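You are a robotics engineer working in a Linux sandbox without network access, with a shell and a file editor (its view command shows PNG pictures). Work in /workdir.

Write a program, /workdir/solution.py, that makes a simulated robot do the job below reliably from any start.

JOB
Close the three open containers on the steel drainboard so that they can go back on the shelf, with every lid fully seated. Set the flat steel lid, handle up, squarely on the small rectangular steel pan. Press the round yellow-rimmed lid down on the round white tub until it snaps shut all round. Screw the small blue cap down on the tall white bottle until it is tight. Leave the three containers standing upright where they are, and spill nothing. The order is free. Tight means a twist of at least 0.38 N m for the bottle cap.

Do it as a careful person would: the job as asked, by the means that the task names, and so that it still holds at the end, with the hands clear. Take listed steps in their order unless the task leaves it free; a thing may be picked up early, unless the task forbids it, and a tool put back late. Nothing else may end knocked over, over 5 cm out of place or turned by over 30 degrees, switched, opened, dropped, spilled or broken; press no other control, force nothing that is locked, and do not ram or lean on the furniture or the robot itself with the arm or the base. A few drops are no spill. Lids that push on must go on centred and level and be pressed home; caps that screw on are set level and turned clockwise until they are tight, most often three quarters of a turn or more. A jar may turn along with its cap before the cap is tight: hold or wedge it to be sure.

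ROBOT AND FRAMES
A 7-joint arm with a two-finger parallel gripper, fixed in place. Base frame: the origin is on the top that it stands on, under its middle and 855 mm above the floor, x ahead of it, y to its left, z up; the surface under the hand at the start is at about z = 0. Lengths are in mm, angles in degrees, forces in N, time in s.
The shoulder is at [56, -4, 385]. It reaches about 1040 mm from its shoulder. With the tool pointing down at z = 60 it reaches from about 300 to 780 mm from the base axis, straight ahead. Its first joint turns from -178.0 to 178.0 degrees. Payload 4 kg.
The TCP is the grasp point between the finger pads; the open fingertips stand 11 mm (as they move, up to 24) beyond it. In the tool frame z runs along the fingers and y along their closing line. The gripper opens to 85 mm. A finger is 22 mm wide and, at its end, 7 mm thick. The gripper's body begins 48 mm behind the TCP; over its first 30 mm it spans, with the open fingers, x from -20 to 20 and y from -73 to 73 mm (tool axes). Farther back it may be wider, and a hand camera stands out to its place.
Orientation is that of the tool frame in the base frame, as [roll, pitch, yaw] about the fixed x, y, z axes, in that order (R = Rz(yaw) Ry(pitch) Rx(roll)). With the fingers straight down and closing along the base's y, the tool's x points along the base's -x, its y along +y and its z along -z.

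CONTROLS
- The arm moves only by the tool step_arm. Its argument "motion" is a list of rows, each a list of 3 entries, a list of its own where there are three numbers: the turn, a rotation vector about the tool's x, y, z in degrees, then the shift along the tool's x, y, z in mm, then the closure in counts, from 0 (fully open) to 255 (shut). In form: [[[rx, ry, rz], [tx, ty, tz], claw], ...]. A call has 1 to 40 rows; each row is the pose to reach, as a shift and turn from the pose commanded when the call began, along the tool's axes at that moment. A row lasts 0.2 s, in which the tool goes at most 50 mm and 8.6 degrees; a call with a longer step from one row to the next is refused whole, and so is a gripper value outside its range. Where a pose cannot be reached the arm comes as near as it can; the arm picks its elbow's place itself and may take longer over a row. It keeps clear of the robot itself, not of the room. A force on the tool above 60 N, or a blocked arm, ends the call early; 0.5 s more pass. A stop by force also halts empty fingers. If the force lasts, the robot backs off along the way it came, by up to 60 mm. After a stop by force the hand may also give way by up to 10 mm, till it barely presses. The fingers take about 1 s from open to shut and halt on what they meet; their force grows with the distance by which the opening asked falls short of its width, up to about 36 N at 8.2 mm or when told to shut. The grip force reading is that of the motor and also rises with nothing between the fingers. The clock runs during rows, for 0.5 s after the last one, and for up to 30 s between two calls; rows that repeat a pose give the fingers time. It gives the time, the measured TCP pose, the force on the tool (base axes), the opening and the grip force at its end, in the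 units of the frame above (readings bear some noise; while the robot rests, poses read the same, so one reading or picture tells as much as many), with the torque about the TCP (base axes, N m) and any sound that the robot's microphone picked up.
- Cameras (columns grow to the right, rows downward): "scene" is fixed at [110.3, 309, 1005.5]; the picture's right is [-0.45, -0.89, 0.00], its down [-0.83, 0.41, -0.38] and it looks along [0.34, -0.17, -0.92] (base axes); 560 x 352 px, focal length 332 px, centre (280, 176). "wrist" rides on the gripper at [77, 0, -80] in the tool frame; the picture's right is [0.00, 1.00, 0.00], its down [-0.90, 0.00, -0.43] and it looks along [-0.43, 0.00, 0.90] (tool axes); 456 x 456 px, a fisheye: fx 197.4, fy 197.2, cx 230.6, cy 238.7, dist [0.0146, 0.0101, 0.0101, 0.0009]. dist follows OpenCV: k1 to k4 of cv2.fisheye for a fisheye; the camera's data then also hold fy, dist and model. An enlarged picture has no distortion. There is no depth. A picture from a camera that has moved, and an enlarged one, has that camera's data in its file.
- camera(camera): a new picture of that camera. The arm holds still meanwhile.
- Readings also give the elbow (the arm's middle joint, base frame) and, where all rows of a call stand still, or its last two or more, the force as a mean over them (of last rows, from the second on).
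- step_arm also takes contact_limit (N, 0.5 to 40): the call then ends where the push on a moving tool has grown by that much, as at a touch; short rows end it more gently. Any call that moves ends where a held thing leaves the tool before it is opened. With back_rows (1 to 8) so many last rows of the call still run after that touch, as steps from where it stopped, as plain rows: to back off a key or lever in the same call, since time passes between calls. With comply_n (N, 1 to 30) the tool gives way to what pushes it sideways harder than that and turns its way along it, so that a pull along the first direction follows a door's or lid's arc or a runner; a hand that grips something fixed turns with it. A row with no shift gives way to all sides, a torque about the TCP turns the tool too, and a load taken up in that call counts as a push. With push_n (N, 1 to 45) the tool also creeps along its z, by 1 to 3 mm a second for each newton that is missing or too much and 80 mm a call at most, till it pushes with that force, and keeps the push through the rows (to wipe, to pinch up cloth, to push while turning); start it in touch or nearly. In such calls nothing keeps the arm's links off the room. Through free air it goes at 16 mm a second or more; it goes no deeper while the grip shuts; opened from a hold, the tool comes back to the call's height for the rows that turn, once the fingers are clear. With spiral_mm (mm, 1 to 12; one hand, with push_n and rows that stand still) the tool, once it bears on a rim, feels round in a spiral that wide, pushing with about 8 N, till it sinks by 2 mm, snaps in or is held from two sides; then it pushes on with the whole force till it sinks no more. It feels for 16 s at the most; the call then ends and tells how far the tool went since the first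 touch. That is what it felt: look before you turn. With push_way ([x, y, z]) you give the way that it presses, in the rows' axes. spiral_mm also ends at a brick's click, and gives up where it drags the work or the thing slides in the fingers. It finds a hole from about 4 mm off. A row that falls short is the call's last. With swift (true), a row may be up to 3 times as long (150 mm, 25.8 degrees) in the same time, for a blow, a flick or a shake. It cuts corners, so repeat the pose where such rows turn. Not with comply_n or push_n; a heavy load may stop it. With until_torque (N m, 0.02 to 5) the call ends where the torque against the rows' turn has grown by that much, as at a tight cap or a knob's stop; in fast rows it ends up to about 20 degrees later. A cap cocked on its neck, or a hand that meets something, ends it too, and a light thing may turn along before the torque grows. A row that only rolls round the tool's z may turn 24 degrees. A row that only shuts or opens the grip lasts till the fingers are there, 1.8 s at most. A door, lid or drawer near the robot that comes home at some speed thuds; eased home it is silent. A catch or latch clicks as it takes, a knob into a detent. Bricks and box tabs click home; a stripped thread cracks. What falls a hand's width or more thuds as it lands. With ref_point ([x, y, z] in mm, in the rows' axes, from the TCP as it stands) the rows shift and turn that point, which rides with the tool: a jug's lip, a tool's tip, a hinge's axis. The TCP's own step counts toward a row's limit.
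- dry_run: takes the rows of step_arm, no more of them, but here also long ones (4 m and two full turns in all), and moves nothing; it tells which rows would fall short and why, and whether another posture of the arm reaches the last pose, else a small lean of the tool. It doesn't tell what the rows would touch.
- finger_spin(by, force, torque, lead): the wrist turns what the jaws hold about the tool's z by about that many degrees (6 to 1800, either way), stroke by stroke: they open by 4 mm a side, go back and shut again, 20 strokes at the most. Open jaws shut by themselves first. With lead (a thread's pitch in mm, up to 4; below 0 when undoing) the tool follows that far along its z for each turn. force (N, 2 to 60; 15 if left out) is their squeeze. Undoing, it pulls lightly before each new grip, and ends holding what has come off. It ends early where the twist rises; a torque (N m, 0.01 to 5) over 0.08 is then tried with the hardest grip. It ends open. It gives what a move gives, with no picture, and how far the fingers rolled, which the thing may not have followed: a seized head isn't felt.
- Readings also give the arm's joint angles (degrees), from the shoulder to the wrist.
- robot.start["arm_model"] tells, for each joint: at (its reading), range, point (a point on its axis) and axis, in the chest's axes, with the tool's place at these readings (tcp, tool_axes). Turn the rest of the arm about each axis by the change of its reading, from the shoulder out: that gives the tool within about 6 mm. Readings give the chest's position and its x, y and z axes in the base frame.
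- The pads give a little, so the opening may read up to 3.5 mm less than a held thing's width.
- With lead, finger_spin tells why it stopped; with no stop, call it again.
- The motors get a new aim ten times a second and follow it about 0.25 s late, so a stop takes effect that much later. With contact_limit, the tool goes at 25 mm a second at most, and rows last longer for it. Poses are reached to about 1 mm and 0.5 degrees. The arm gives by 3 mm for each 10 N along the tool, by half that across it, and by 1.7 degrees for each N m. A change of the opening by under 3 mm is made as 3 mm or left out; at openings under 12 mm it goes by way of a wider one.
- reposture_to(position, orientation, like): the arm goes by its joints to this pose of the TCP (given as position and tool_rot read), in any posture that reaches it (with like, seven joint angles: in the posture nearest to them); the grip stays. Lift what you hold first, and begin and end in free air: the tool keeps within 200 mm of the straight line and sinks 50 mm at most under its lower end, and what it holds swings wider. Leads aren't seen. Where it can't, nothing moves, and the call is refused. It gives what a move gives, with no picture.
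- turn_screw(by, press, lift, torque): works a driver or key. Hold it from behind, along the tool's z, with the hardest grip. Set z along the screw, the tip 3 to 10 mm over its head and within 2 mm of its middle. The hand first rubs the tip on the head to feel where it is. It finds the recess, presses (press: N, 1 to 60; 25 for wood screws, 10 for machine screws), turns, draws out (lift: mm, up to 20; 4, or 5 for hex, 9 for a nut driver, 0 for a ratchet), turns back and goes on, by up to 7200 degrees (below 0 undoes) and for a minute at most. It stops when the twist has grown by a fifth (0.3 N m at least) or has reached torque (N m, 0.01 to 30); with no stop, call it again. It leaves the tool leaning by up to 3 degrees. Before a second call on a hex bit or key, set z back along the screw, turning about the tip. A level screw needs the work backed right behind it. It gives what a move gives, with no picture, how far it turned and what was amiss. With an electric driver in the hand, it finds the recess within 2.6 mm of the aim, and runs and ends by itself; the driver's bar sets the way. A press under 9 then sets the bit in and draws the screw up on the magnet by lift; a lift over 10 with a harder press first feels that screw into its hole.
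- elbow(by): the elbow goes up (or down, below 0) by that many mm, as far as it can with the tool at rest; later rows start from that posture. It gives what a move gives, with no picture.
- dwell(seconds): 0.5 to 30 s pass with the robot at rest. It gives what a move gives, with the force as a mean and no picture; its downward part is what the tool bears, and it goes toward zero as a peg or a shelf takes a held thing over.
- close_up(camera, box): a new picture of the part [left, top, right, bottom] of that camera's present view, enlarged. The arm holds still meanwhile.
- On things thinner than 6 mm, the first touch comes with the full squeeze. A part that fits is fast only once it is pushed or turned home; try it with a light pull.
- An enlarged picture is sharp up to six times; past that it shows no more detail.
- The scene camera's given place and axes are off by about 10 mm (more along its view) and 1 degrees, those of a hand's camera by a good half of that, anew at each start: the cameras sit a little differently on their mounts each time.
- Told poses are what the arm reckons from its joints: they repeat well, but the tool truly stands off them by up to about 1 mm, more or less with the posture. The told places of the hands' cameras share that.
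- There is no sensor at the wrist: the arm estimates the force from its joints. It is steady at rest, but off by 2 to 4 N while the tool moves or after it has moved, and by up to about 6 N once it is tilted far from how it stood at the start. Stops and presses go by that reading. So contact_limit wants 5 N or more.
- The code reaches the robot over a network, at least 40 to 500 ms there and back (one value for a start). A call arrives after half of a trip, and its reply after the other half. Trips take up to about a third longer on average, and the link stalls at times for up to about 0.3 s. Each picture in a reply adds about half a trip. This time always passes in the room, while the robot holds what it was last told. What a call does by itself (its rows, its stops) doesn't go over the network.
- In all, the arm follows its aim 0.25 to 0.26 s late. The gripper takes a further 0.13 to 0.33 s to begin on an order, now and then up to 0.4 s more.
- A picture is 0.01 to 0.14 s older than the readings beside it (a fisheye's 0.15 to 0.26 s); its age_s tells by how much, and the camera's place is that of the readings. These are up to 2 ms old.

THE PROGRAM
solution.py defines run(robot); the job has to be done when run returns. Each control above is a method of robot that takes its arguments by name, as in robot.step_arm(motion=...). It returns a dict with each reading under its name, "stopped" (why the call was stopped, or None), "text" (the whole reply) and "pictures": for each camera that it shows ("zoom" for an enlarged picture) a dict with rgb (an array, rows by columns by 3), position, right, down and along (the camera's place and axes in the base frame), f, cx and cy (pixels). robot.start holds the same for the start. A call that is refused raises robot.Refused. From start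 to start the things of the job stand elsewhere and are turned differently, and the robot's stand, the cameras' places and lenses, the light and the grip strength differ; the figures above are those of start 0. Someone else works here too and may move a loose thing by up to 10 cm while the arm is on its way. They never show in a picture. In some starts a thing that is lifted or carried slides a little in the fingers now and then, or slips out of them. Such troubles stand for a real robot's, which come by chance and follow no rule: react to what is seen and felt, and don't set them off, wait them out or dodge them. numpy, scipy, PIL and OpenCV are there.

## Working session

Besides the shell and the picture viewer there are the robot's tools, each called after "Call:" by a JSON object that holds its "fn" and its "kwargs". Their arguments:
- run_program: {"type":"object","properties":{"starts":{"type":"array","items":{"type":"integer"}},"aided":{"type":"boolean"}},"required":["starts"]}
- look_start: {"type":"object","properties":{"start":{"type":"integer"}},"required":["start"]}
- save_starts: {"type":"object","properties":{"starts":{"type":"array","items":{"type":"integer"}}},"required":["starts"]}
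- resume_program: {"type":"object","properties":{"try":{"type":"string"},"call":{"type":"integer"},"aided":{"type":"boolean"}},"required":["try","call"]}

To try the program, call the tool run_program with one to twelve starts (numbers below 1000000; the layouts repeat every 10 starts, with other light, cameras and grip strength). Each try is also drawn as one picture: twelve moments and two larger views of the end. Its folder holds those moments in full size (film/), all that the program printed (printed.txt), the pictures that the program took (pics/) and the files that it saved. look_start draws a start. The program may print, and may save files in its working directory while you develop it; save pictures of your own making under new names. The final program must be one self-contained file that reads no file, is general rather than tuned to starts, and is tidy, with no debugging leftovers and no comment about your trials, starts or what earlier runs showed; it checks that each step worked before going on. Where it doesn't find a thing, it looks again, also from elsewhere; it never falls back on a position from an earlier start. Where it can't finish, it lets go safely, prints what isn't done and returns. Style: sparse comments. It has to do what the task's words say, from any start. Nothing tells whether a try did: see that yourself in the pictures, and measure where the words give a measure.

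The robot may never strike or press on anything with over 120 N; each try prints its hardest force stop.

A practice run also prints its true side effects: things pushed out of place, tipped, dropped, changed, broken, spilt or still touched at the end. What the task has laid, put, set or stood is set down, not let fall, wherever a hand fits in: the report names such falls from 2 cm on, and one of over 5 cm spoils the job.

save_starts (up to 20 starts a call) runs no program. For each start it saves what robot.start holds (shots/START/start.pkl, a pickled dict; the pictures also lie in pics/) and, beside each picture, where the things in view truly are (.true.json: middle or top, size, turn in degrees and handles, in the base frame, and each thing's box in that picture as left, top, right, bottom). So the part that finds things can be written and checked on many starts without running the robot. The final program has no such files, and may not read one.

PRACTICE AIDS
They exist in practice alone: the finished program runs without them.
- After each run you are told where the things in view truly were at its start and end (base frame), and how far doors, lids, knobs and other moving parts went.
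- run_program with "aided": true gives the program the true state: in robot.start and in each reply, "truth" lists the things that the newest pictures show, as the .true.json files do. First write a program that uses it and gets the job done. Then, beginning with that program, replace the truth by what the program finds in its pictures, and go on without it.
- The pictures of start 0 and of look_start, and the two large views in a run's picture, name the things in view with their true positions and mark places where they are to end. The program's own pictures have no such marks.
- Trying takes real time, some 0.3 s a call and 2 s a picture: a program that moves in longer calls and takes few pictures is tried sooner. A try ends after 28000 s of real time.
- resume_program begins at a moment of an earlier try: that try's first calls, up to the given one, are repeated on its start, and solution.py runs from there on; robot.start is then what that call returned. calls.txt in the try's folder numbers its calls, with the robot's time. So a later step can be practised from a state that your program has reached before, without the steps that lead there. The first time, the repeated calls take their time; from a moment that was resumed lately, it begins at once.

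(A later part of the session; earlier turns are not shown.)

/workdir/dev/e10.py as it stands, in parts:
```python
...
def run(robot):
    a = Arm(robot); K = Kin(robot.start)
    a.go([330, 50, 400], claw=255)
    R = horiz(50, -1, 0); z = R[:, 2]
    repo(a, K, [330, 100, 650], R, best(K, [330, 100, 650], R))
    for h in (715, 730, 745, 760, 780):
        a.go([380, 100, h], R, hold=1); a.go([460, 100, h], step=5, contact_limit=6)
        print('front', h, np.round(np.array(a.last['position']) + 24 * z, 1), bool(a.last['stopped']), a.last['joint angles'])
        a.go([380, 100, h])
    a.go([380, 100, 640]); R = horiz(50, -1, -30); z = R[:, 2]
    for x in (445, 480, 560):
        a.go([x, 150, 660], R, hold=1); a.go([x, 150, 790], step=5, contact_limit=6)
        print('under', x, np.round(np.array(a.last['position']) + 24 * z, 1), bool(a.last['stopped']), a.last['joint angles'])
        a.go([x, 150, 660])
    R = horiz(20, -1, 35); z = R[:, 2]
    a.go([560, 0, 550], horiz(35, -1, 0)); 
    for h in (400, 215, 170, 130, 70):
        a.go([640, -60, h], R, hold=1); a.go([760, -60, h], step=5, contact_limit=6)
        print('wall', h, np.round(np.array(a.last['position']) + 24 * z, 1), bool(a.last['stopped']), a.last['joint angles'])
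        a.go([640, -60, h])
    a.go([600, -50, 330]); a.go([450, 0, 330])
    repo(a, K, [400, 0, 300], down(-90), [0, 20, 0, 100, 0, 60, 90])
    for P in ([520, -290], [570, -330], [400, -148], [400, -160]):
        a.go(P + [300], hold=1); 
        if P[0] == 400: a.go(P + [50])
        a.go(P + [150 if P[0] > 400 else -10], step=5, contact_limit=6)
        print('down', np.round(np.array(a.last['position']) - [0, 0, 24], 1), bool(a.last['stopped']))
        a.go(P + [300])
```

View /tmp/m.png

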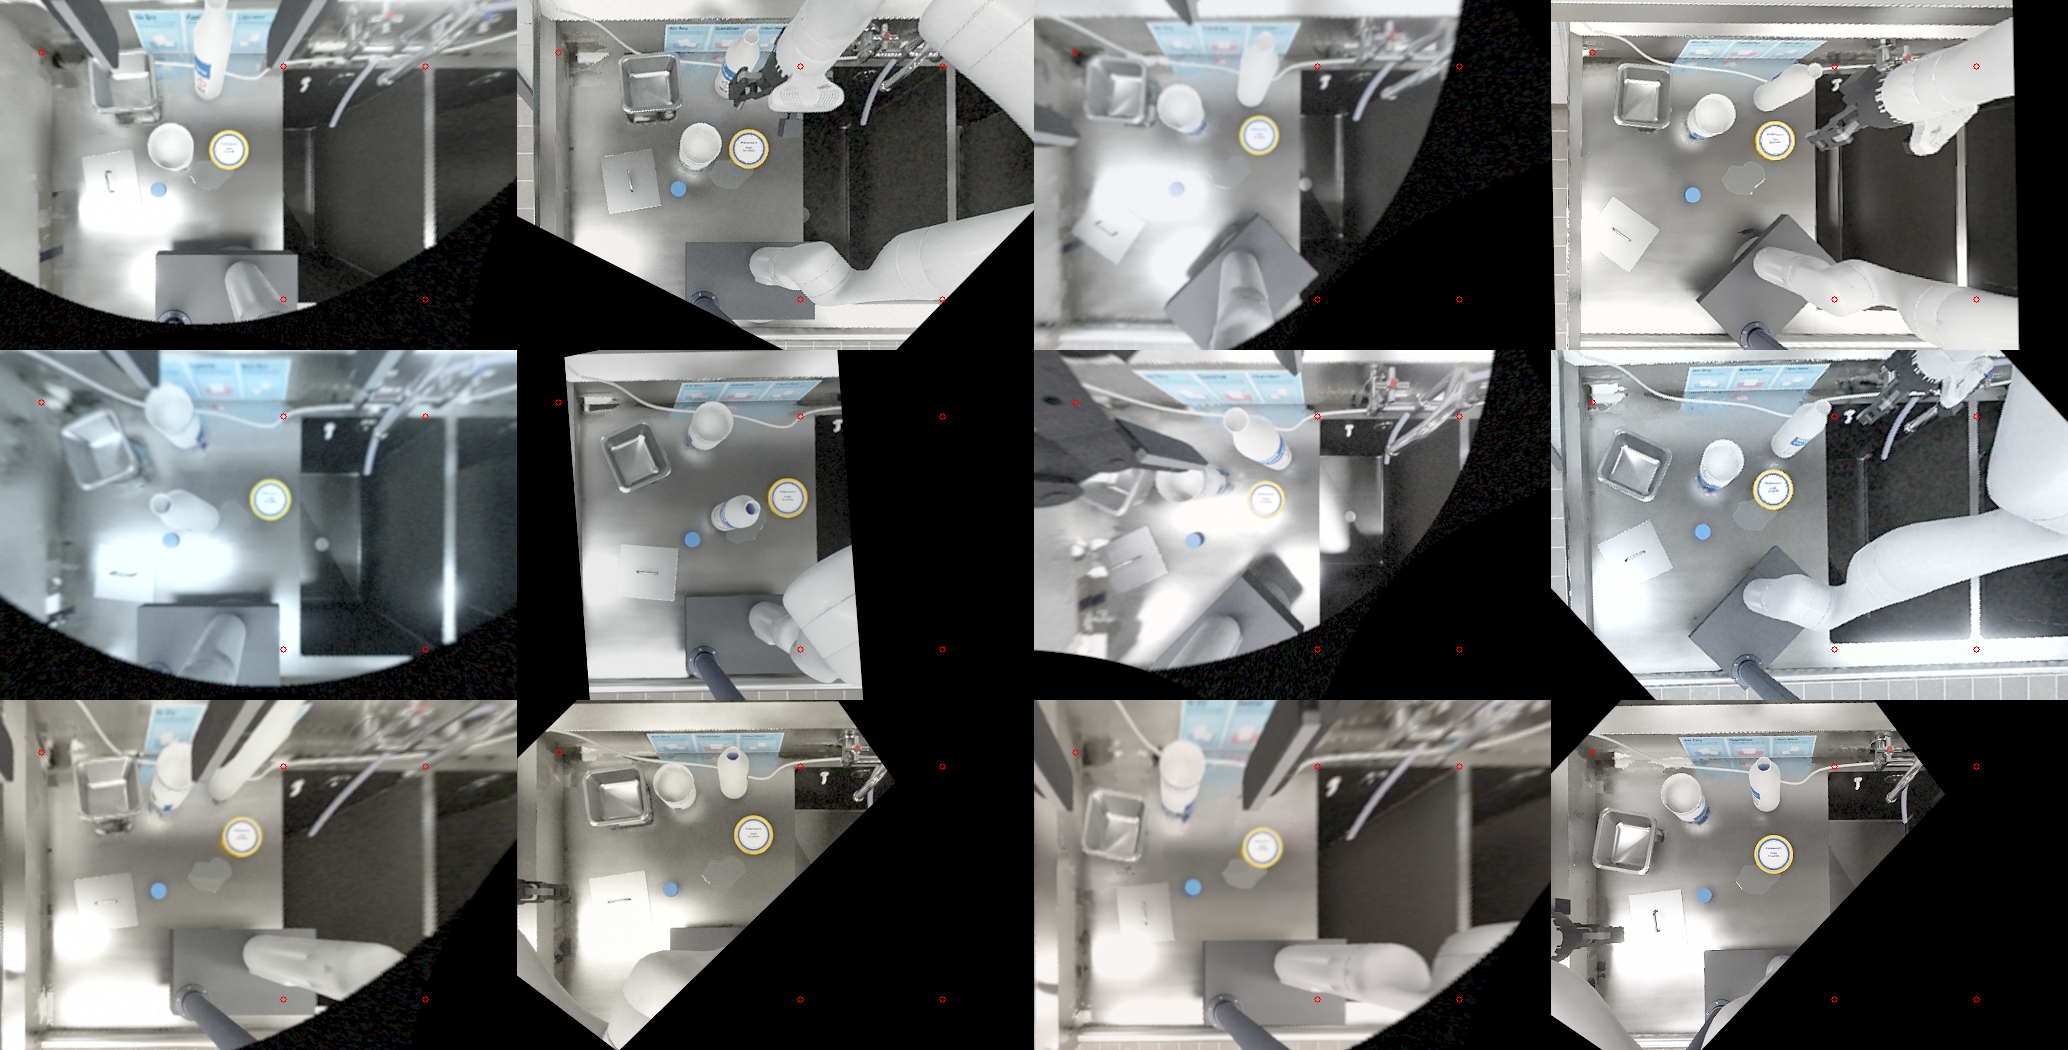

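```bash
cd /workdir; cat > src/10_head.py <<'E'
"""Closes the steel pan, the soda tub and the detergent bottle on the drainboard."""
import cv2
import numpy as np
from scipy.ndimage import map_coordinates
from scipy.optimize import least_squares
from scipy.signal import fftconvolve
from scipy.spatial.transform import Rotation

# Sizes of the things (mm): radius or half sides, and the height of the top.
CAP_R, CAP_H = 22.5, 18.0
LID_R, LID_H = 59.0, 9.5
TUB_R, TUB_H = 55.0, 107.0
BOTTLE_R, NECK_R, BOTTLE_H = 40.0, 20.0, 238.0
PAN_HALF, PAN_H = (88.0, 81.0), 65.0
PLATE_HALF, PLATE_H, HANDLE_H = (87.0, 80.0), 3.5, 35.0
SINK_LENGTH, SINK_WIDTH, SINK_DIVIDER = 698.0, 425.0, 30.0

UP = np.array([0.0, 0.0, 1.0])


class Trouble(Exception):
    """A step did not work out."""


def turn(axis, degrees):
    return Rotation.from_euler(axis, degrees, degrees=True).as_matrix()


def heading(degrees):
    return turn("z", degrees)[:, 0]


def bearing(v):
    return float(np.degrees(np.arctan2(v[1], v[0])))


def wrap(degrees, period=360.0):
    return (degrees + period / 2) % period - period / 2


def at(xy, z):
    return np.array([xy[0], xy[1], z], float)


def apart(a, b):
    return float(np.hypot(a[0] - b[0], a[1] - b[1]))


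def downward(yaw):
    """Fingers down; the hand camera lies opposite to the heading yaw."""
    return turn("z", yaw) @ np.diag([-1.0, 1.0, -1.0])


def sideways(yaw, side, pitch=0.0):
    """Fingers along the heading yaw, one above the other; side is the sign of the tool's y."""
    frame = turn("z", yaw) @ turn("y", pitch)
    y, z = side * frame[:, 2], frame[:, 0]
    return np.column_stack([np.cross(y, z), y, z])


E
cat > src/20_kin.py <<'E'
class Kinematics:
    """The arm's geometry, for many postures at once."""

    def __init__(self, start):
        model = start["arm_model"]
        chest, origin = np.array(start["chest axes"]).T, np.array(start["chest position"])
        self.rest, self.limits = np.array(model["at"]), np.array(model["range"])
        self.points = np.array(model["point"]) @ chest.T + origin
        axes = np.array(model["axis"]) @ chest.T
        self.axes = axes / np.linalg.norm(axes, axis=1, keepdims=True)
        self.tcp = chest @ model["tcp"] + origin
        self.tool = Rotation.from_matrix(chest @ np.array(model["tool_axes"]).T).as_matrix()

    def forward(self, joints):
        rot, shift = np.tile(np.eye(3), (len(joints), 1, 1)), np.zeros((len(joints), 3))
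        points, axes = [], []
        for point, axis, angle in zip(self.points, self.axes, np.radians(joints - self.rest).T):
            points.append(rot @ point + shift)
            axes.append(rot @ axis)
            cross, angle = np.cross(np.eye(3), axis), angle[:, None, None]
            rot = rot @ (np.eye(3) + np.sin(angle) * cross + (1 - np.cos(angle)) * (cross @ cross))
            shift = points[-1] - rot @ point
        return rot @ self.tcp + shift, rot @ self.tool, np.stack(points, 1), np.stack(axes, 1)

    def inverse(self, joints, position, rotation, rounds):
        """Least joint change to the poses; also tells which were reached."""
        for _ in range(rounds):
            tcp, tool, points, axes = self.forward(joints)
            twist = Rotation.from_matrix(rotation @ tool.transpose(0, 2, 1)).as_rotvec()
            error = np.hstack([(position - tcp) / 300, twist])
            jac = np.concatenate([np.cross(axes, tcp[:, None] - points) / 300, axes], 2)
            step = jac @ np.linalg.solve(jac.transpose(0, 2, 1) @ jac + 1e-3 * np.eye(6), error[..., None])
            step = np.degrees(step[..., 0])
            step *= 25 / np.maximum(25, np.abs(step).max(1, keepdims=True))
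            joints = np.clip(joints + step, *self.limits.T)
        return joints, np.linalg.norm(error, axis=1) < 0.01

    def leeway(self, joints):
        return np.minimum(joints - self.limits[:, 0], self.limits[:, 1] - joints).min(1)

    def balls(self, joints, hand):
        """Centres and radii of balls that cover the arm; the hand's come last."""
        tcp, tool, points, _ = self.forward(joints)
        shoulder, elbow, wrist = points[:, 1], points[:, 3], points[:, 5]
        links = [shoulder + (elbow - shoulder) * k for k in np.linspace(0, 1, 7)]
        links += [elbow + (wrist - elbow) * k for k in np.linspace(1 / 6, 1, 6)]
        centres = np.concatenate([np.stack(links, 1), tcp[:, None] + hand[:, :3] @ tool.transpose(0, 2, 1)], 1)
        return centres, np.r_[[58] * 7, [50] * 6, hand[:, 3]], tool


def hand_balls(width):
    """Rows of x, y, z and radius in the tool frame: wrist, cameras, then fingers."""
    balls = [(0, 0, -250, 48), (0, 0, -190, 48), (0, 0, -135, 44), (0, 0, -90, 42),
             (55, 25, -175, 30), (55, -25, -175, 30), (55, 0, -120, 28), (77, 0, -92, 28)]
    tip = 24.5 - 13.5 * (width / 85) ** 2.5
    for y, z, radius in ((42 + width / 8, -62, 22), (20 + 0.42 * width, tip - 50, 18), (4 + width / 2, tip - 14, 13)):
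        balls += [(0, y, z, radius), (0, -y, z, radius)]
    return np.array(balls, float)


E
cat > src/30_view.py <<'E'
def brightness(rgb):
    return np.log(rgb.mean(-1) + 12)


def yellowness(rgb):
    return (np.minimum(rgb[..., 0], rgb[..., 1]) - rgb[..., 2]) / (rgb.mean(-1) + 60) * 2


def blueness(rgb):
    return (rgb[..., 2] - rgb[..., 0]) / (rgb.mean(-1) + 60) * 2


class View:
    """A picture with its camera."""

    def __init__(self, picture):
        self.picture = picture
        self.rgb = picture["rgb"].astype(np.float32)
        self.fisheye = picture.get("model") == "fisheye"
        self.focal = np.array([picture["f"], picture.get("fy", picture["f"])])
        self.centre = np.array([picture["cx"], picture["cy"]]) - 0.5
        self.visible = np.ones(self.rgb.shape[:2], np.float32)
        self.mount(np.zeros(6))

    def mount(self, error):
        """Corrects the camera's told place by a shift (mm) and a turn (degrees) in its own axes."""
        told = np.array([self.picture[key] for key in ("right", "down", "along")], float).T
        self.place = self.picture["position"] + told @ error[:3]
        self.axes = told @ Rotation.from_rotvec(error[3:], degrees=True).as_matrix()
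        return self

    def bend(self, angle):
        return angle * np.polyval([*self.picture["dist"][::-1], 1], angle ** 2)

    def project(self, points):
        local = (points - self.place) @ self.axes
        off = np.hypot(local[..., 0], local[..., 1]) + 1e-9
        if self.fisheye:
            scale = self.bend(np.arctan2(off, local[..., 2])) / off
        else:
            scale = 1 / np.maximum(local[..., 2], 1e-3)
        return self.centre + self.focal * local[..., :2] * scale[..., None]

    def rays(self, pixels):
        flat = (pixels - self.centre) / self.focal
        off = np.hypot(flat[..., 0], flat[..., 1])[..., None] + 1e-9
        table = np.linspace(0, 1.6, 400)
        angle = np.interp(off, self.bend(table), table) if self.fisheye else np.arctan(off)
        return np.concatenate([flat / off * np.sin(angle), np.cos(angle)], -1) @ self.axes.T

    def cast(self, pixels, z):
        rays = self.rays(pixels)
        return self.place + rays * ((z - self.place[2]) / rays[..., 2])[..., None]

    def hide(self, centres, radii):
        """Masks what these balls cover, and the fisheye's dark border."""
        rows, columns = self.visible.shape
        rays = self.rays(np.dstack(np.meshgrid(np.arange(columns), np.arange(rows))))
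        if self.fisheye:
            self.visible[rays @ self.axes[:, 2] < 0.47] = 0
        for offset, radius in zip(centres - self.place, radii):
            if offset @ offset > (radius + 15) ** 2:
                self.visible[rays @ offset > np.sqrt(offset @ offset - radius ** 2)] = 0
        return self

    def sample(self, points):
        """Colours at a grid of points, and which of them can be seen."""
        pixels = np.clip(self.project(points), -9, 9999).astype(np.float32)
        return (cv2.remap(self.rgb, pixels, None, cv2.INTER_LINEAR, borderMode=cv2.BORDER_REPLICATE),
                cv2.remap(self.visible, pixels, None, cv2.INTER_NEAREST))


class Outline:
    """A level edge of a thing. Points and normals are complex numbers in the thing's own frame.

    The tone rises along the normals; an outline that is not signed may show either way round.
    """

    def __init__(self, points, normals, z, tone=brightness, signed=True, weight=1.0):
        self.points, self.normals, self.z = points, normals, z
        self.tone, self.signed, self.weight = tone, signed, weight


def circle(radius, z, rises=-1, **more):
    around = np.exp(2j * np.pi * np.arange(120) / 120)
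    return Outline(radius * around, rises * around, z, **more)


def lines(ends, z, **more):
    """Straight edges whose tone rises to their left."""
    points = [np.linspace(a, b, int(abs(b - a) / 3) + 2) for a, b in ends]
    normals = [np.full(len(row), 1j * (b - a) / abs(b - a)) for row, (a, b) in zip(points, ends)]
    return Outline(np.concatenate(points), np.concatenate(normals), z, **more)


def oblong(half, z, corner=0.0, **more):
    x, y = half
    ends = [(complex(x, corner - y), complex(x, y - corner)), (complex(x - corner, y), complex(corner - x, y))]
    return lines(ends + [(-a, -b) for a, b in ends], z, **more)


def edge_field(views, grid, outline, step):
    """Edge directions in the outline's plane, as complex numbers averaged over the views."""
    total, seen = 0, 0.5
    for view in views:
        rgb, visible = view.sample(np.dstack([grid.real, grid.imag, np.full(grid.shape, outline.z)]))
        down, across = np.gradient(cv2.GaussianBlur(outline.tone(rgb), (0, 0), 1.0))
        slope, visible = across + 1j * down, cv2.erode(visible, np.ones((5, 5)))
        size = np.abs(slope) + 1e-9
        total = total + visible * (slope / size) ** (1 if outline.signed else 2) * size / (size + 0.04)
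        seen = seen + visible
    return total / seen


def match(views, outlines, middle, reach, step, angles=(0.0,), bonus=None):
    """The best (x, y, angle) of the outlines within reach of the middle, and its score."""
    pad = int(max(np.abs(outline.points).max() for outline in outlines) / step) + 2
    ticks = np.arange(-int(reach / step) - pad, int(reach / step) + pad + 1) * step
    grid = complex(*middle[:2]) + ticks[None] + 1j * ticks[:, None]
    fields = [edge_field(views, grid, outline, step) for outline in outlines]
    places = grid[pad:-pad, pad:-pad]
    extra = 0 if bonus is None else bonus(places)
    best = (-np.inf, None)
    for angle in angles:
        spin, score = np.exp(1j * np.radians(angle)), 0
        for outline, field in zip(outlines, fields):
            kernel = np.zeros((2 * pad + 1, 2 * pad + 1), complex)
            cells = pad + pad * 1j - outline.points * spin / step
            normals = np.conj(outline.normals * spin) ** (1 if outline.signed else 2)
            np.add.at(kernel, (np.rint(cells.imag).astype(int), np.rint(cells.real).astype(int)), normals)
            score = score + fftconvolve(field, kernel, "valid").real * outline.weight / len(cells)
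        score = score / sum(outline.weight for outline in outlines) + extra
        if score.max() > best[0]:
            place = places.flat[score.argmax()]
            best = (score.max(), np.array([place.real, place.imag, angle]))
    return best[1], best[0]


E
cat > dev/lib.py <<'E'
import glob, pickle, json, time, sys
from PIL import Image
for _f in sorted(glob.glob('/workdir/src/*.py')):
    exec(compile(open(_f).read(), _f, 'exec'))
def loadpic(f):
    p = json.load(open(f.replace('.png', '.json')))
    for k in ('position','right','down','along','dist'):
        if k in p: p[k] = np.array(p[k], float)
    p['rgb'] = np.array(Image.open(f).convert('RGB')); return p
def shot(s): return pickle.load(open(f'/workdir/shots/{s}/start.pkl', 'rb'))
def shot_truth(s):
    T = {}
    for c in ('wrist', 'scene'):
        for t in json.load(open(f'/workdir/shots/{s}/pics/000_{c}.true.json'))['things']: T[t['name']] = t
    return T
E
cat > dev/r2.py <<'E'
exec(open('dev/lib.py').read())
L, W, D = SINK_LENGTH, SINK_WIDTH, SINK_DIVIDER
c = complex(-L/2, -W/2)
SINK = [lines([(-L - c, -c), (-c, -W*1j - c), (-W*1j - c, -L - W*1j - c), (-L - W*1j - c, -L - c), (-L - (W+D)*1j - c, -(W+D)*1j - c)], 0)]
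ims = []
for s in range(40):
    d = shot(s); K = Kinematics(d)
    cen, rad, _ = K.balls(np.array([d['joint angles']]), hand_balls(85))
    base = np.array([[x, y, 60] for x in (-50, 60) for y in (-130, 0, 140)] + [[60, 0, z] for z in (150, 250, 330)])
    V = [View(d['pictures'][k]).hide(np.vstack([cen[0], base]), np.r_[rad + 8, [85]*6, [60]*3]) for k in ('wrist', 'scene')]
    t = time.time()
    p, sc = match(V, SINK, (0, 0), 700, 12, np.arange(-90, 91, 3))
    p2, sc2 = match(V[:1], SINK, p, 30, 4, p[2] + np.arange(-3, 3.1, .5))
    o = complex(*p2[:2]) - c * np.exp(1j * np.radians(p2[2]))
    print(s, p, round(sc, 2), p2, round(sc2, 2), 'base in room', np.round(-o * np.exp(-1j * np.radians(p2[2]))), round(time.time() - t, 1))
    if s < 4: ims.append(np.hstack([cv2.resize(v.rgb * (0.4 + .6 * v.visible[..., None]), (int(v.rgb.shape[1] * 456 / v.rgb.shape[0]), 456)) for v in V]))
Image.fromarray(np.uint8(np.vstack(ims))).save('/tmp/m.png')
E
python dev/r2.py
```

```text
0 [ 300. -360.    3.] 0.32 [ 300. -352.    0.] 0.33 base in room (-649+140j) 0.2
1 [ 300. -420.    0.] 0.42 [ 308. -412.    0.] 0.39 base in room (-657+200j) 0.2
2 [ 480. -480.   90.] 0.23 [ 480.  -476.    89.5] 0.24 base in room (123+272j) 0.1
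3 [ 288. -348.    0.] 0.37 [ 288. -356.    0.] 0.36 base in room (-637+144j) 0.2
4 [ 300. -360.    0.] 0.42 [ 300. -360.    0.] 0.38 base in room (-649+148j) 0.1
5 [ 312. -360.    0.] 0.35 [ 308. -364.    0.] 0.35 base in room (-657+152j) 0.2
6 [ 312. -360.    0.] 0.33 [ 304. -364.    0.] 0.29 base in room (-653+152j) 0.1
7 [ 252. -348.    0.] 0.3 [ 244.  -352.     0.5] 0.3 base in room (-590+142j) 0.2
8 [  48. -540.  -45.] 0.28 [  28.  -536.   -44.5] 0.16 base in room (-745+150j) 0.1
9 [ 396. -408.   45.] 0.25 [ 380.  -396.    45.5] 0.17 base in room (-333+336j) 0.2
10 [528.  60.  90.] 0.31 [512.  64.  88.] 0.14 base in room (-431+297j) 0.1
11 [ 312. -432.    0.] 0.35 [ 308. -428.    0.] 0.34 base in room (-657+216j) 0.2
12 [ 288. -336.   -3.] 0.29 [ 280. -344.    0.] 0.3 base in room (-629+132j) 0.1
13 [ 288. -360.    0.] 0.31 [ 296.  -360.    -0.5] 0.23 base in room (-648+145j) 0.2
14 [ 300. -384.    0.] 0.46 [ 300.  -376.    -0.5] 0.38 base in room (-652+161j) 0.1
15 [ 288. -348.    0.] 0.35 [ 292.  -352.     0.5] 0.29 base in room (-638+142j) 0.2
16 [ 312. -360.    3.] 0.33 [ 312. -356.    0.] 0.25 base in room (-661+144j) 0.2
17 [ 480. -348.    3.] 0.29 [ 472. -364.    1.] 0.16 base in room (-815+160j) 0.2
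18 [ -48. -432.  -48.] 0.33 [ -64. -424.  -45.] 0.08 base in room (-604+133j) 0.2
19 [ 144. -504.   45.] 0.29 [ 140.  -492.    46.5] 0.14 base in room (-88+228j) 0.2
20 [ 312. -336.    3.] 0.29 [ 308. -340.    1.] 0.29 base in room (-651+133j) 0.2
21 [504. -36.  90.] 0.27 [476. -52.  87.] 0.12 base in room (-322+266j) 0.2
22 [444.  24.  90.] 0.27 [428.    0.   89.5] 0.14 base in room (-353+215j) 0.1
23 [ 324. -360.    0.] 0.31 [ 304. -364.    0.] 0.31 base in room (-653+152j) 0.2
24 [ 312. -372.    0.] 0.42 [ 308. -372.    0.] 0.33 base in room (-657+160j) 0.1
25 [ 300. -360.    3.] 0.33 [ 304. -356.    0.] 0.32 base in room (-653+144j) 0.2
26 [ 300. -360.    0.] 0.34 [ 296.  -364.    -0.5] 0.4 base in room (-648+149j) 0.2
27 [ 264. -372.    3.] 0.38 [ 260.  -368.     0.5] 0.2 base in room (-606+158j) 0.2
28 [384. 180. -39.] 0.2 [380. 160. -42.] 0.14 base in room (-524-586j) 0.2
29 [ 468. -192.   45.] 0.22 [ 448.  -196.    45.5] 0.17 base in room (-523+244j) 0.2
30 [ 312. -372.    0.] 0.23 [ 304.  -372.    -1.5] 0.24 base in room (-663+151j) 0.1
31 [ 288. -420.    0.] 0.41 [ 292. -424.    1.] 0.39 base in room (-634+217j) 0.2
32 [ 312. -348.    0.] 0.42 [ 304. -344.    0.] 0.4 base in room (-653+132j) 0.1
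33 [ 300. -372.    0.] 0.32 [ 296. -372.   -1.] 0.3 base in room (-651+154j) 0.2
34 [ 300. -360.    0.] 0.32 [ 312.  -372.     0.5] 0.27 base in room (-658+162j) 0.1
35 [ 288. -360.    0.] 0.38 [ 288. -352.    0.] 0.38 base in room (-637+140j) 0.2
36 [576. 384.   3.] 0.23 [588. 372.   2.] 0.09 base in room (-950-564j) 0.1
37 [ 264. -384.    0.] 0.35 [ 256. -392.    0.] 0.24 base in room (-605+180j) 0.2
38 [ 540. -192.   45.] 0.26 [ 532.  -204.    47.5] 0.19 base in room (-558+318j) 0.1
39 [-108. -480.  -45.] 0.35 [-104. -452.  -48.] 0.04 base in room (-615+167j) 0.2
```

View /tmp/m.png

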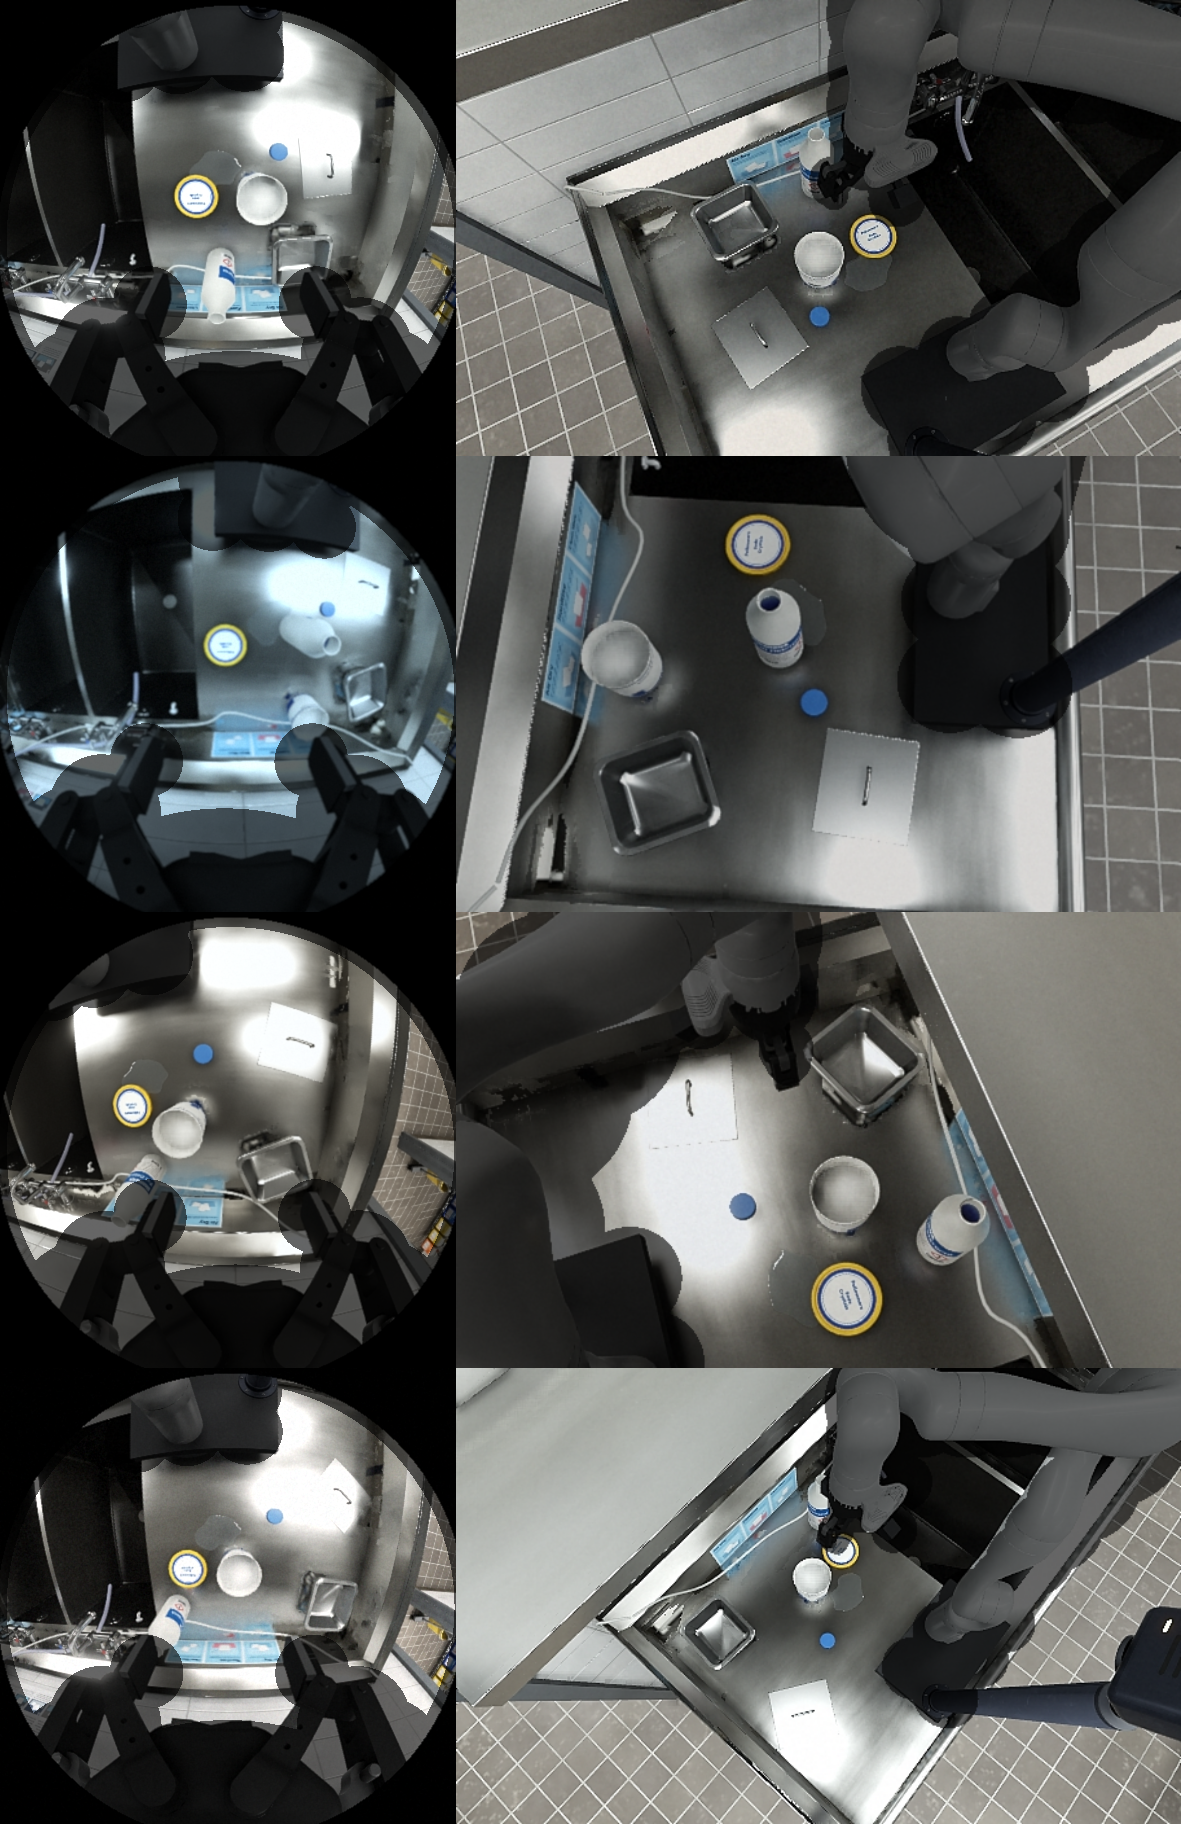

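```bash
cd /workdir; cat > dev/r3.py <<'E'
exec(open('dev/lib.py').read())
for s in range(20):
    T = shot_truth(s); d = shot(s)
    print(s, d['position'], {k[:9]: t['centre'][:2] for k, t in sorted(T.items())})
FR = {l: (-648, 146, 0) for l in range(7)}; FR[1] = (-648, 196, 0); FR[7] = (-598, 146, 0); FR[8] = FR[9] = (-598, 146, -45)
def tobase(P, s):
    x, y, a = FR[s % 10]; return (P - [x, y, 0]) @ turn('z', a).T
rows = []
for s in [0, 4, 6, 14, 11, 7, 8, 9, 18, 19]:
    d = shot(s)
    Y, Z = np.meshgrid(np.arange(800, -100, -1.5), np.arange(260, -40, -1.5))
    ims = []
    for k in ('wrist', 'scene'):
        im, _ = View(d['pictures'][k]).sample(tobase(np.dstack([np.full(Y.shape, 42.), Y, Z]), s))
        for y in range(0, 800, 100):
            for z in (0, 100, 200): cv2.circle(im, (int((800 - y) / 1.5), int((260 - z) / 1.5)), 2, (255, 0, 0), -1)
        ims.append(im)
    rows.append(np.hstack(ims))
Image.fromarray(np.uint8(np.vstack(rows))).save('/tmp/m.png')
E
python dev/r3.py
```

```text
0 [359.0, 111.8, 425.1] {'bottle ca': [280.0, 230.0], 'lid': [400.0, 19.0], 'pot deter': [591.0, 80.0], 'sixth siz': [574.0, 312.0], 'soda crys': [386.0, 177.0], 'steel pan': [305.0, 373.0]}
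1 [365.8, -89.5, 479.6] {'pot deter': [346.0, 81.0], 'sixth siz': [520.0, 347.0], 'soda crys': [597.0, 137.0], 'steel pan': [184.0, 315.0]}
2 [384.7, 302.7, 395.4] {'bottle ca': [280.0, 230.0], 'pot deter': [581.0, 68.0], 'sixth siz': [564.0, 412.0], 'soda crys': [445.0, 181.0], 'steel pan': [244.0, 455.0]}
3 [362.8, 99.1, 478.6] {'pot deter': [558.0, -62.0], 'sixth siz': [535.0, 425.0], 'soda crys': [428.0, 129.0], 'steel pan': [197.0, 435.0]}
4 [370.6, 66.0, 478.6] {'pot deter': [550.0, 43.0], 'sixth siz': [450.0, 437.0], 'soda crys': [418.0, 172.0], 'steel pan': [180.0, 363.0]}
5 [197.8, 385.8, 477.4] {'pot deter': [569.0, 41.0], 'sixth siz': [433.0, 446.0], 'soda crys': [551.0, 271.0], 'steel pan': [205.0, 372.0]}
6 [166.0, 428.6, 443.5] {'pot deter': [544.0, 170.0], 'sixth siz': [543.0, 432.0], 'soda crys': [394.0, 219.0], 'steel pan': [121.0, 349.0]}
7 [211.4, 372.1, 469.0] {'pot deter': [543.0, 38.0], 'sixth siz': [499.0, 377.0], 'soda crys': [519.0, 202.0], 'steel pan': [197.0, 383.0]}
8 [340.0, -159.9, 478.5] {'pot deter': [374.0, -366.0], 'sixth siz': [633.0, -90.0], 'soda crys': [457.0, -180.0], 'steel pan': [391.0, 233.0]}
9 [219.6, -404.0, 349.4] {'left mixe': [180.0, -647.0], 'left swin': [100.0, -640.0], 'lid': [224.0, -271.0], 'pot deter': [291.0, -390.0], 'sixth siz': [559.0, -30.0], 'soda crys': [383.0, -192.0], 'steel pan': [385.0, 153.0]}
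10 [376.7, 264.2, 479.0] {'pot deter': [591.0, 80.0], 'sixth siz': [574.0, 312.0], 'soda crys': [386.0, 177.0], 'steel pan': [305.0, 373.0]}
11 [362.7, 99.5, 469.4] {'pot deter': [346.0, 81.0], 'sixth siz': [520.0, 347.0], 'soda crys': [597.0, 137.0], 'steel pan': [184.0, 315.0]}
12 [249.2, 386.2, 452.5] {'pot deter': [581.0, 68.0], 'sixth siz': [564.0, 412.0], 'soda crys': [445.0, 181.0], 'steel pan': [244.0, 455.0]}
13 [370.7, 272.0, 456.6] {'pot deter': [558.0, -62.0], 'sixth siz': [535.0, 425.0], 'soda crys': [428.0, 129.0], 'steel pan': [197.0, 435.0]}
14 [372.4, -57.0, 479.2] {'left swin': [573.0, -332.0], 'pot deter': [550.0, 43.0], 'sixth siz': [450.0, 437.0], 'soda crys': [418.0, 172.0], 'steel pan': [180.0, 363.0]}
15 [364.1, 299.2, 479.0] {'pot deter': [569.0, 41.0], 'sixth siz': [433.0, 446.0], 'soda crys': [551.0, 271.0], 'steel pan': [205.0, 372.0]}
16 [377.0, 262.8, 393.1] {'bottle ca': [280.0, 230.0], 'lid': [400.0, 50.0], 'pot deter': [544.0, 170.0], 'sixth siz': [543.0, 432.0], 'soda crys': [394.0, 219.0], 'steel pan': [121.0, 349.0]}
17 [463.0, -40.9, 349.4] {'left mixe': [585.0, -280.0], 'left swin': [523.0, -332.0], 'lid': [393.0, -20.0], 'pot deter': [543.0, 38.0], 'sixth siz': [499.0, 377.0], 'soda crys': [519.0, 202.0], 'steel pan': [197.0, 383.0]}
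18 [444.4, 37.6, 369.6] {'bottle ca': [325.0, 0.0], 'pot deter': [374.0, -366.0], 'sixth siz': [633.0, -90.0], 'soda crys': [457.0, -180.0], 'steel pan': [391.0, 233.0]}
19 [442.3, -316.9, 349.5] {'lid': [224.0, -271.0], 'pot deter': [291.0, -390.0], 'sixth siz': [559.0, -30.0], 'soda crys': [383.0, -192.0], 'steel pan': [385.0, 153.0]}
```

View /tmp/m.png

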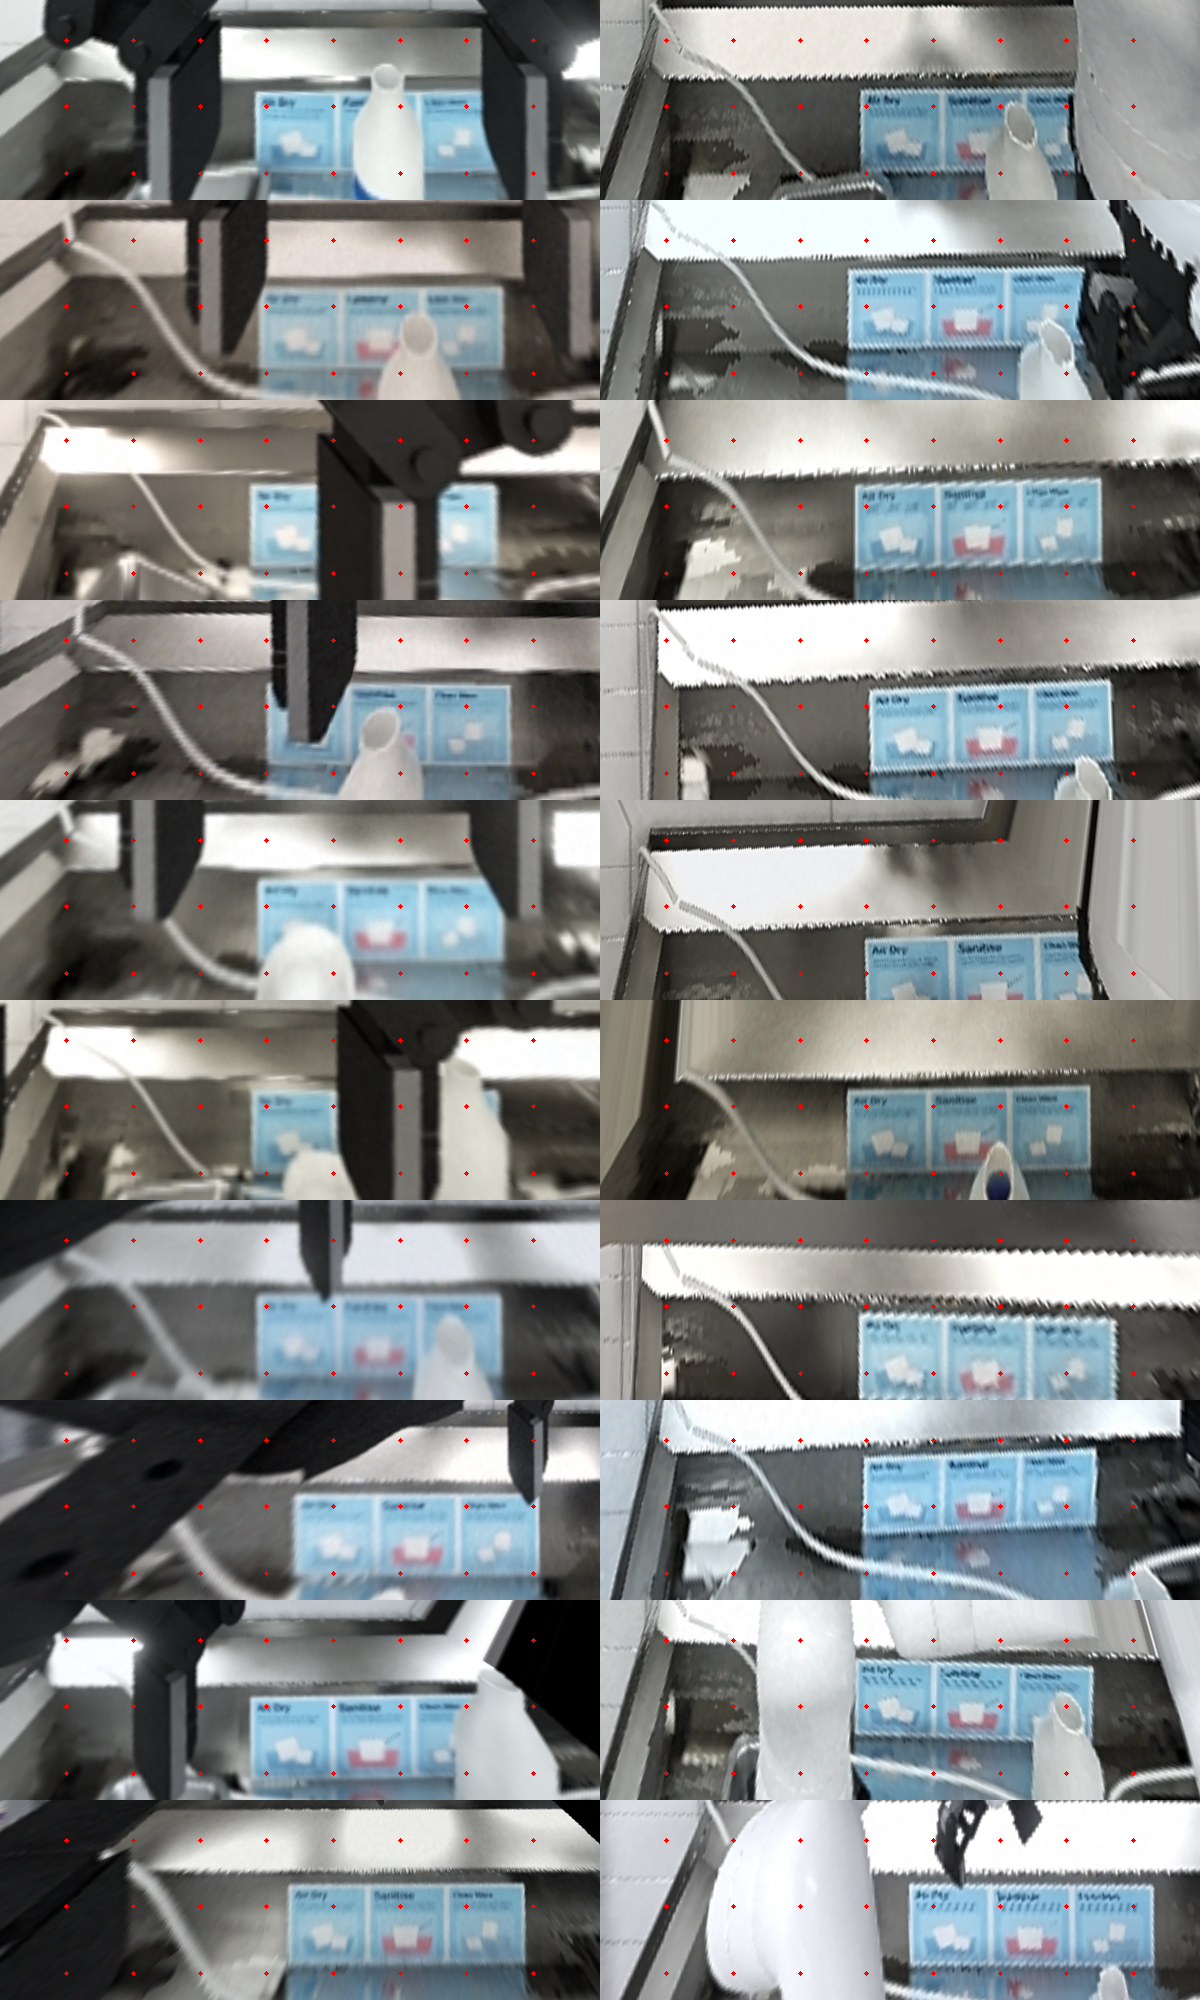

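```bash
cd /workdir; cat >> dev/lib.py <<'E'
FR = {l: (-648, 146, 0) for l in range(7)}; FR[1] = (-648, 196, 0); FR[7] = (-598, 146, 0); FR[8] = (-598, 146, -45); FR[9] = (-598, 196, -45)
def true_room(s):
    x, y, a = FR[s % 10]; o = turn('z', a) @ [-x, -y, 0]; return np.array([o[0], o[1], a])
E
cat > dev/r2.py <<'E'
exec(open('dev/lib.py').read())
L, W, D = SINK_LENGTH, SINK_WIDTH, SINK_DIVIDER
ROOM = [lines([(-L, 0)], 0, weight=2),
        lines([(0, -W*1j), (-W*1j, -L - W*1j), (-L - W*1j, -L), (-L - (W+D)*1j, -(W+D)*1j)], 0, weight=2),
        lines([(42 + 48j, 42 + 418j)], 125, tone=blueness),
        lines([(32 + 48j, 52 + 48j), (52 + 418j, 32 + 418j)], 65, tone=blueness, weight=.7),
        lines([(42 - 400j, 42 + 700j)], 145, signed=False),
        lines([(-L + 726j, 42 + 726j)], 210, signed=False),
        ]
for s in range(40):
    d = shot(s); K = Kinematics(d)
    cen, rad, _ = K.balls(np.array([d['joint angles']]), hand_balls(85))
    base = np.array([[x, y, 60] for x in (-50, 60) for y in (-130, 0, 140)] + [[60, 0, z] for z in (150, 250, 330)])
    V = [View(d['pictures'][k]).hide(np.vstack([cen[0], base]), np.r_[rad + 8, [85]*6, [60]*3]) for k in ('wrist', 'scene')]
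    t = time.time()
    R = []
    for a in np.arange(-90, 91, 3):
        mid = complex(550, -350) * np.exp(1j * np.radians(a))
        R.append(match(V, ROOM, (mid.real, mid.imag), 360, 16, [a]))
    R.sort(key=lambda r: -r[1]); p, sc = R[0]; second = [r[1] for r in R if abs(r[0][2] - p[2]) > 12][0]
    p2, sc2 = match(V[:1], ROOM, p, 40, 5, p[2] + np.arange(-3, 3.1, .5))
    print(s, np.round(p - true_room(s)), round(sc, 2), round(second, 2), np.round(p2 - true_room(s), 1), round(sc2, 2), round(time.time() - t, 1))
E
python dev/r2.py
```

```text
0 [16. 17.  3.] 0.3 0.15 [0.6 2.3 0. ] 0.26 4.0
1 [ 14. -10.   0.] 0.37 0.21 [9. 0. 0.] 0.28 4.0
2 [-21.   8.  -3.] 0.25 0.17 [-1.1 12.7 -0.5] 0.23 4.1
3 [-5. -8. -3.] 0.34 0.17 [-15.1  -3.3   0. ] 0.28 4.2
4 [14.  4.  0.] 0.35 0.17 [ 4. -1.  0.] 0.3 4.4
5 [14.  4.  0.] 0.41 0.2 [14. -6. -1.] 0.29 4.2
6 [14.  4.  0.] 0.39 0.19 [ 9. -1.  0.] 0.27 4.0
7 [ 0. 20.  0.] 0.35 0.21 [ 0.   5.  -0.5] 0.27 3.7
8 [-2.  2.  0.] 0.33 0.16 [-7.2 -3.3  1. ] 0.27 3.8
9 [49.  5.  0.] 0.26 0.21 [39.2 45.   0. ] 0.14 3.8
10 [-2.  4.  0.] 0.35 0.2 [13.   4.   0.5] 0.31 4.0
11 [ -0. -13.   3.] 0.28 0.15 [ 14.6 -17.7   0. ] 0.3 3.8
12 [-21.   8.  -3.] 0.33 0.18 [-16.1   7.7  -1. ] 0.28 3.9
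13 [-2.  4.  0.] 0.29 0.14 [ -2.  -11.   -0.5] 0.25 3.8
14 [16.  1.  3.] 0.39 0.2 [  5.6 -13.7   0. ] 0.27 3.7
15 [-2. 20.  0.] 0.32 0.16 [-7.  0.  0.] 0.29 3.9
16 [14.  4.  0.] 0.29 0.15 [9.  9.  0.5] 0.26 3.8
17 [18.  1.  3.] 0.34 0.16 [ 7.6 -8.7  0. ] 0.21 4.0
18 [14. 18.  0.] 0.25 0.15 [-1.2 12.7  0.5] 0.18 4.0
19 [  1. -11.   0.] 0.35 0.21 [11.2  4.   0. ] 0.22 4.0
20 [-5.  8. -3.] 0.34 0.21 [ 4.9 17.7  0. ] 0.27 3.8
21 [30.  6.  0.] 0.31 0.19 [20.  -9.  -0.5] 0.25 3.8
22 [-16.  33.   3.] 0.31 0.17 [-16.4  13.3   1.5] 0.23 3.6
23 [11. -8. -3.] 0.37 0.21 [-4.1 -3.3  0. ] 0.26 3.6
24 [16.  1.  3.] 0.4 0.19 [ 15.6 -13.7   0.5] 0.23 3.8
25 [-2.  4.  0.] 0.35 0.19 [13.  4.  0.] 0.28 3.6
26 [-2.  4.  0.] 0.34 0.24 [ 3. -1.  0.] 0.32 3.7
27 [18.  1.  3.] 0.35 0.16 [12.6 -8.7  1. ] 0.22 3.6
28 [-1. 10.  3.] 0.26 0.16 [-11.1   5.    0. ] 0.25 3.5
29 [16. -1. -3.] 0.24 0.21 [ 0.7 -6.5 -0.5] 0.19 3.4
30 [30.  4.  0.] 0.32 0.18 [ 10. -16.   0.] 0.24 3.4
31 [-18. -10.   0.] 0.37 0.2 [ -3. -10.   0.] 0.31 3.5
32 [14. 20.  0.] 0.38 0.2 [ 4. 10.  0.] 0.29 3.5
33 [-18. -12.   0.] 0.36 0.2 [  2. -12.   0.] 0.28 3.4
34 [ 14. -12.   0.] 0.33 0.22 [ 14. -12.   1.] 0.21 3.6
35 [-0. 17.  3.] 0.36 0.19 [-10.4   7.3   0. ] 0.31 3.5
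36 [-21.  -8.  -3.] 0.3 0.16 [-26.1  16.7  -1. ] 0.15 3.6
37 [34.  1.  3.] 0.33 0.18 [ 18.6 -13.7   3. ] 0.17 3.6
38 [14.  2.  0.] 0.26 0.2 [-1.2  6.7  0. ] 0.19 3.5
39 [1. 5. 0.] 0.28 0.18 [1.2 5.  0. ] 0.21 3.6
```

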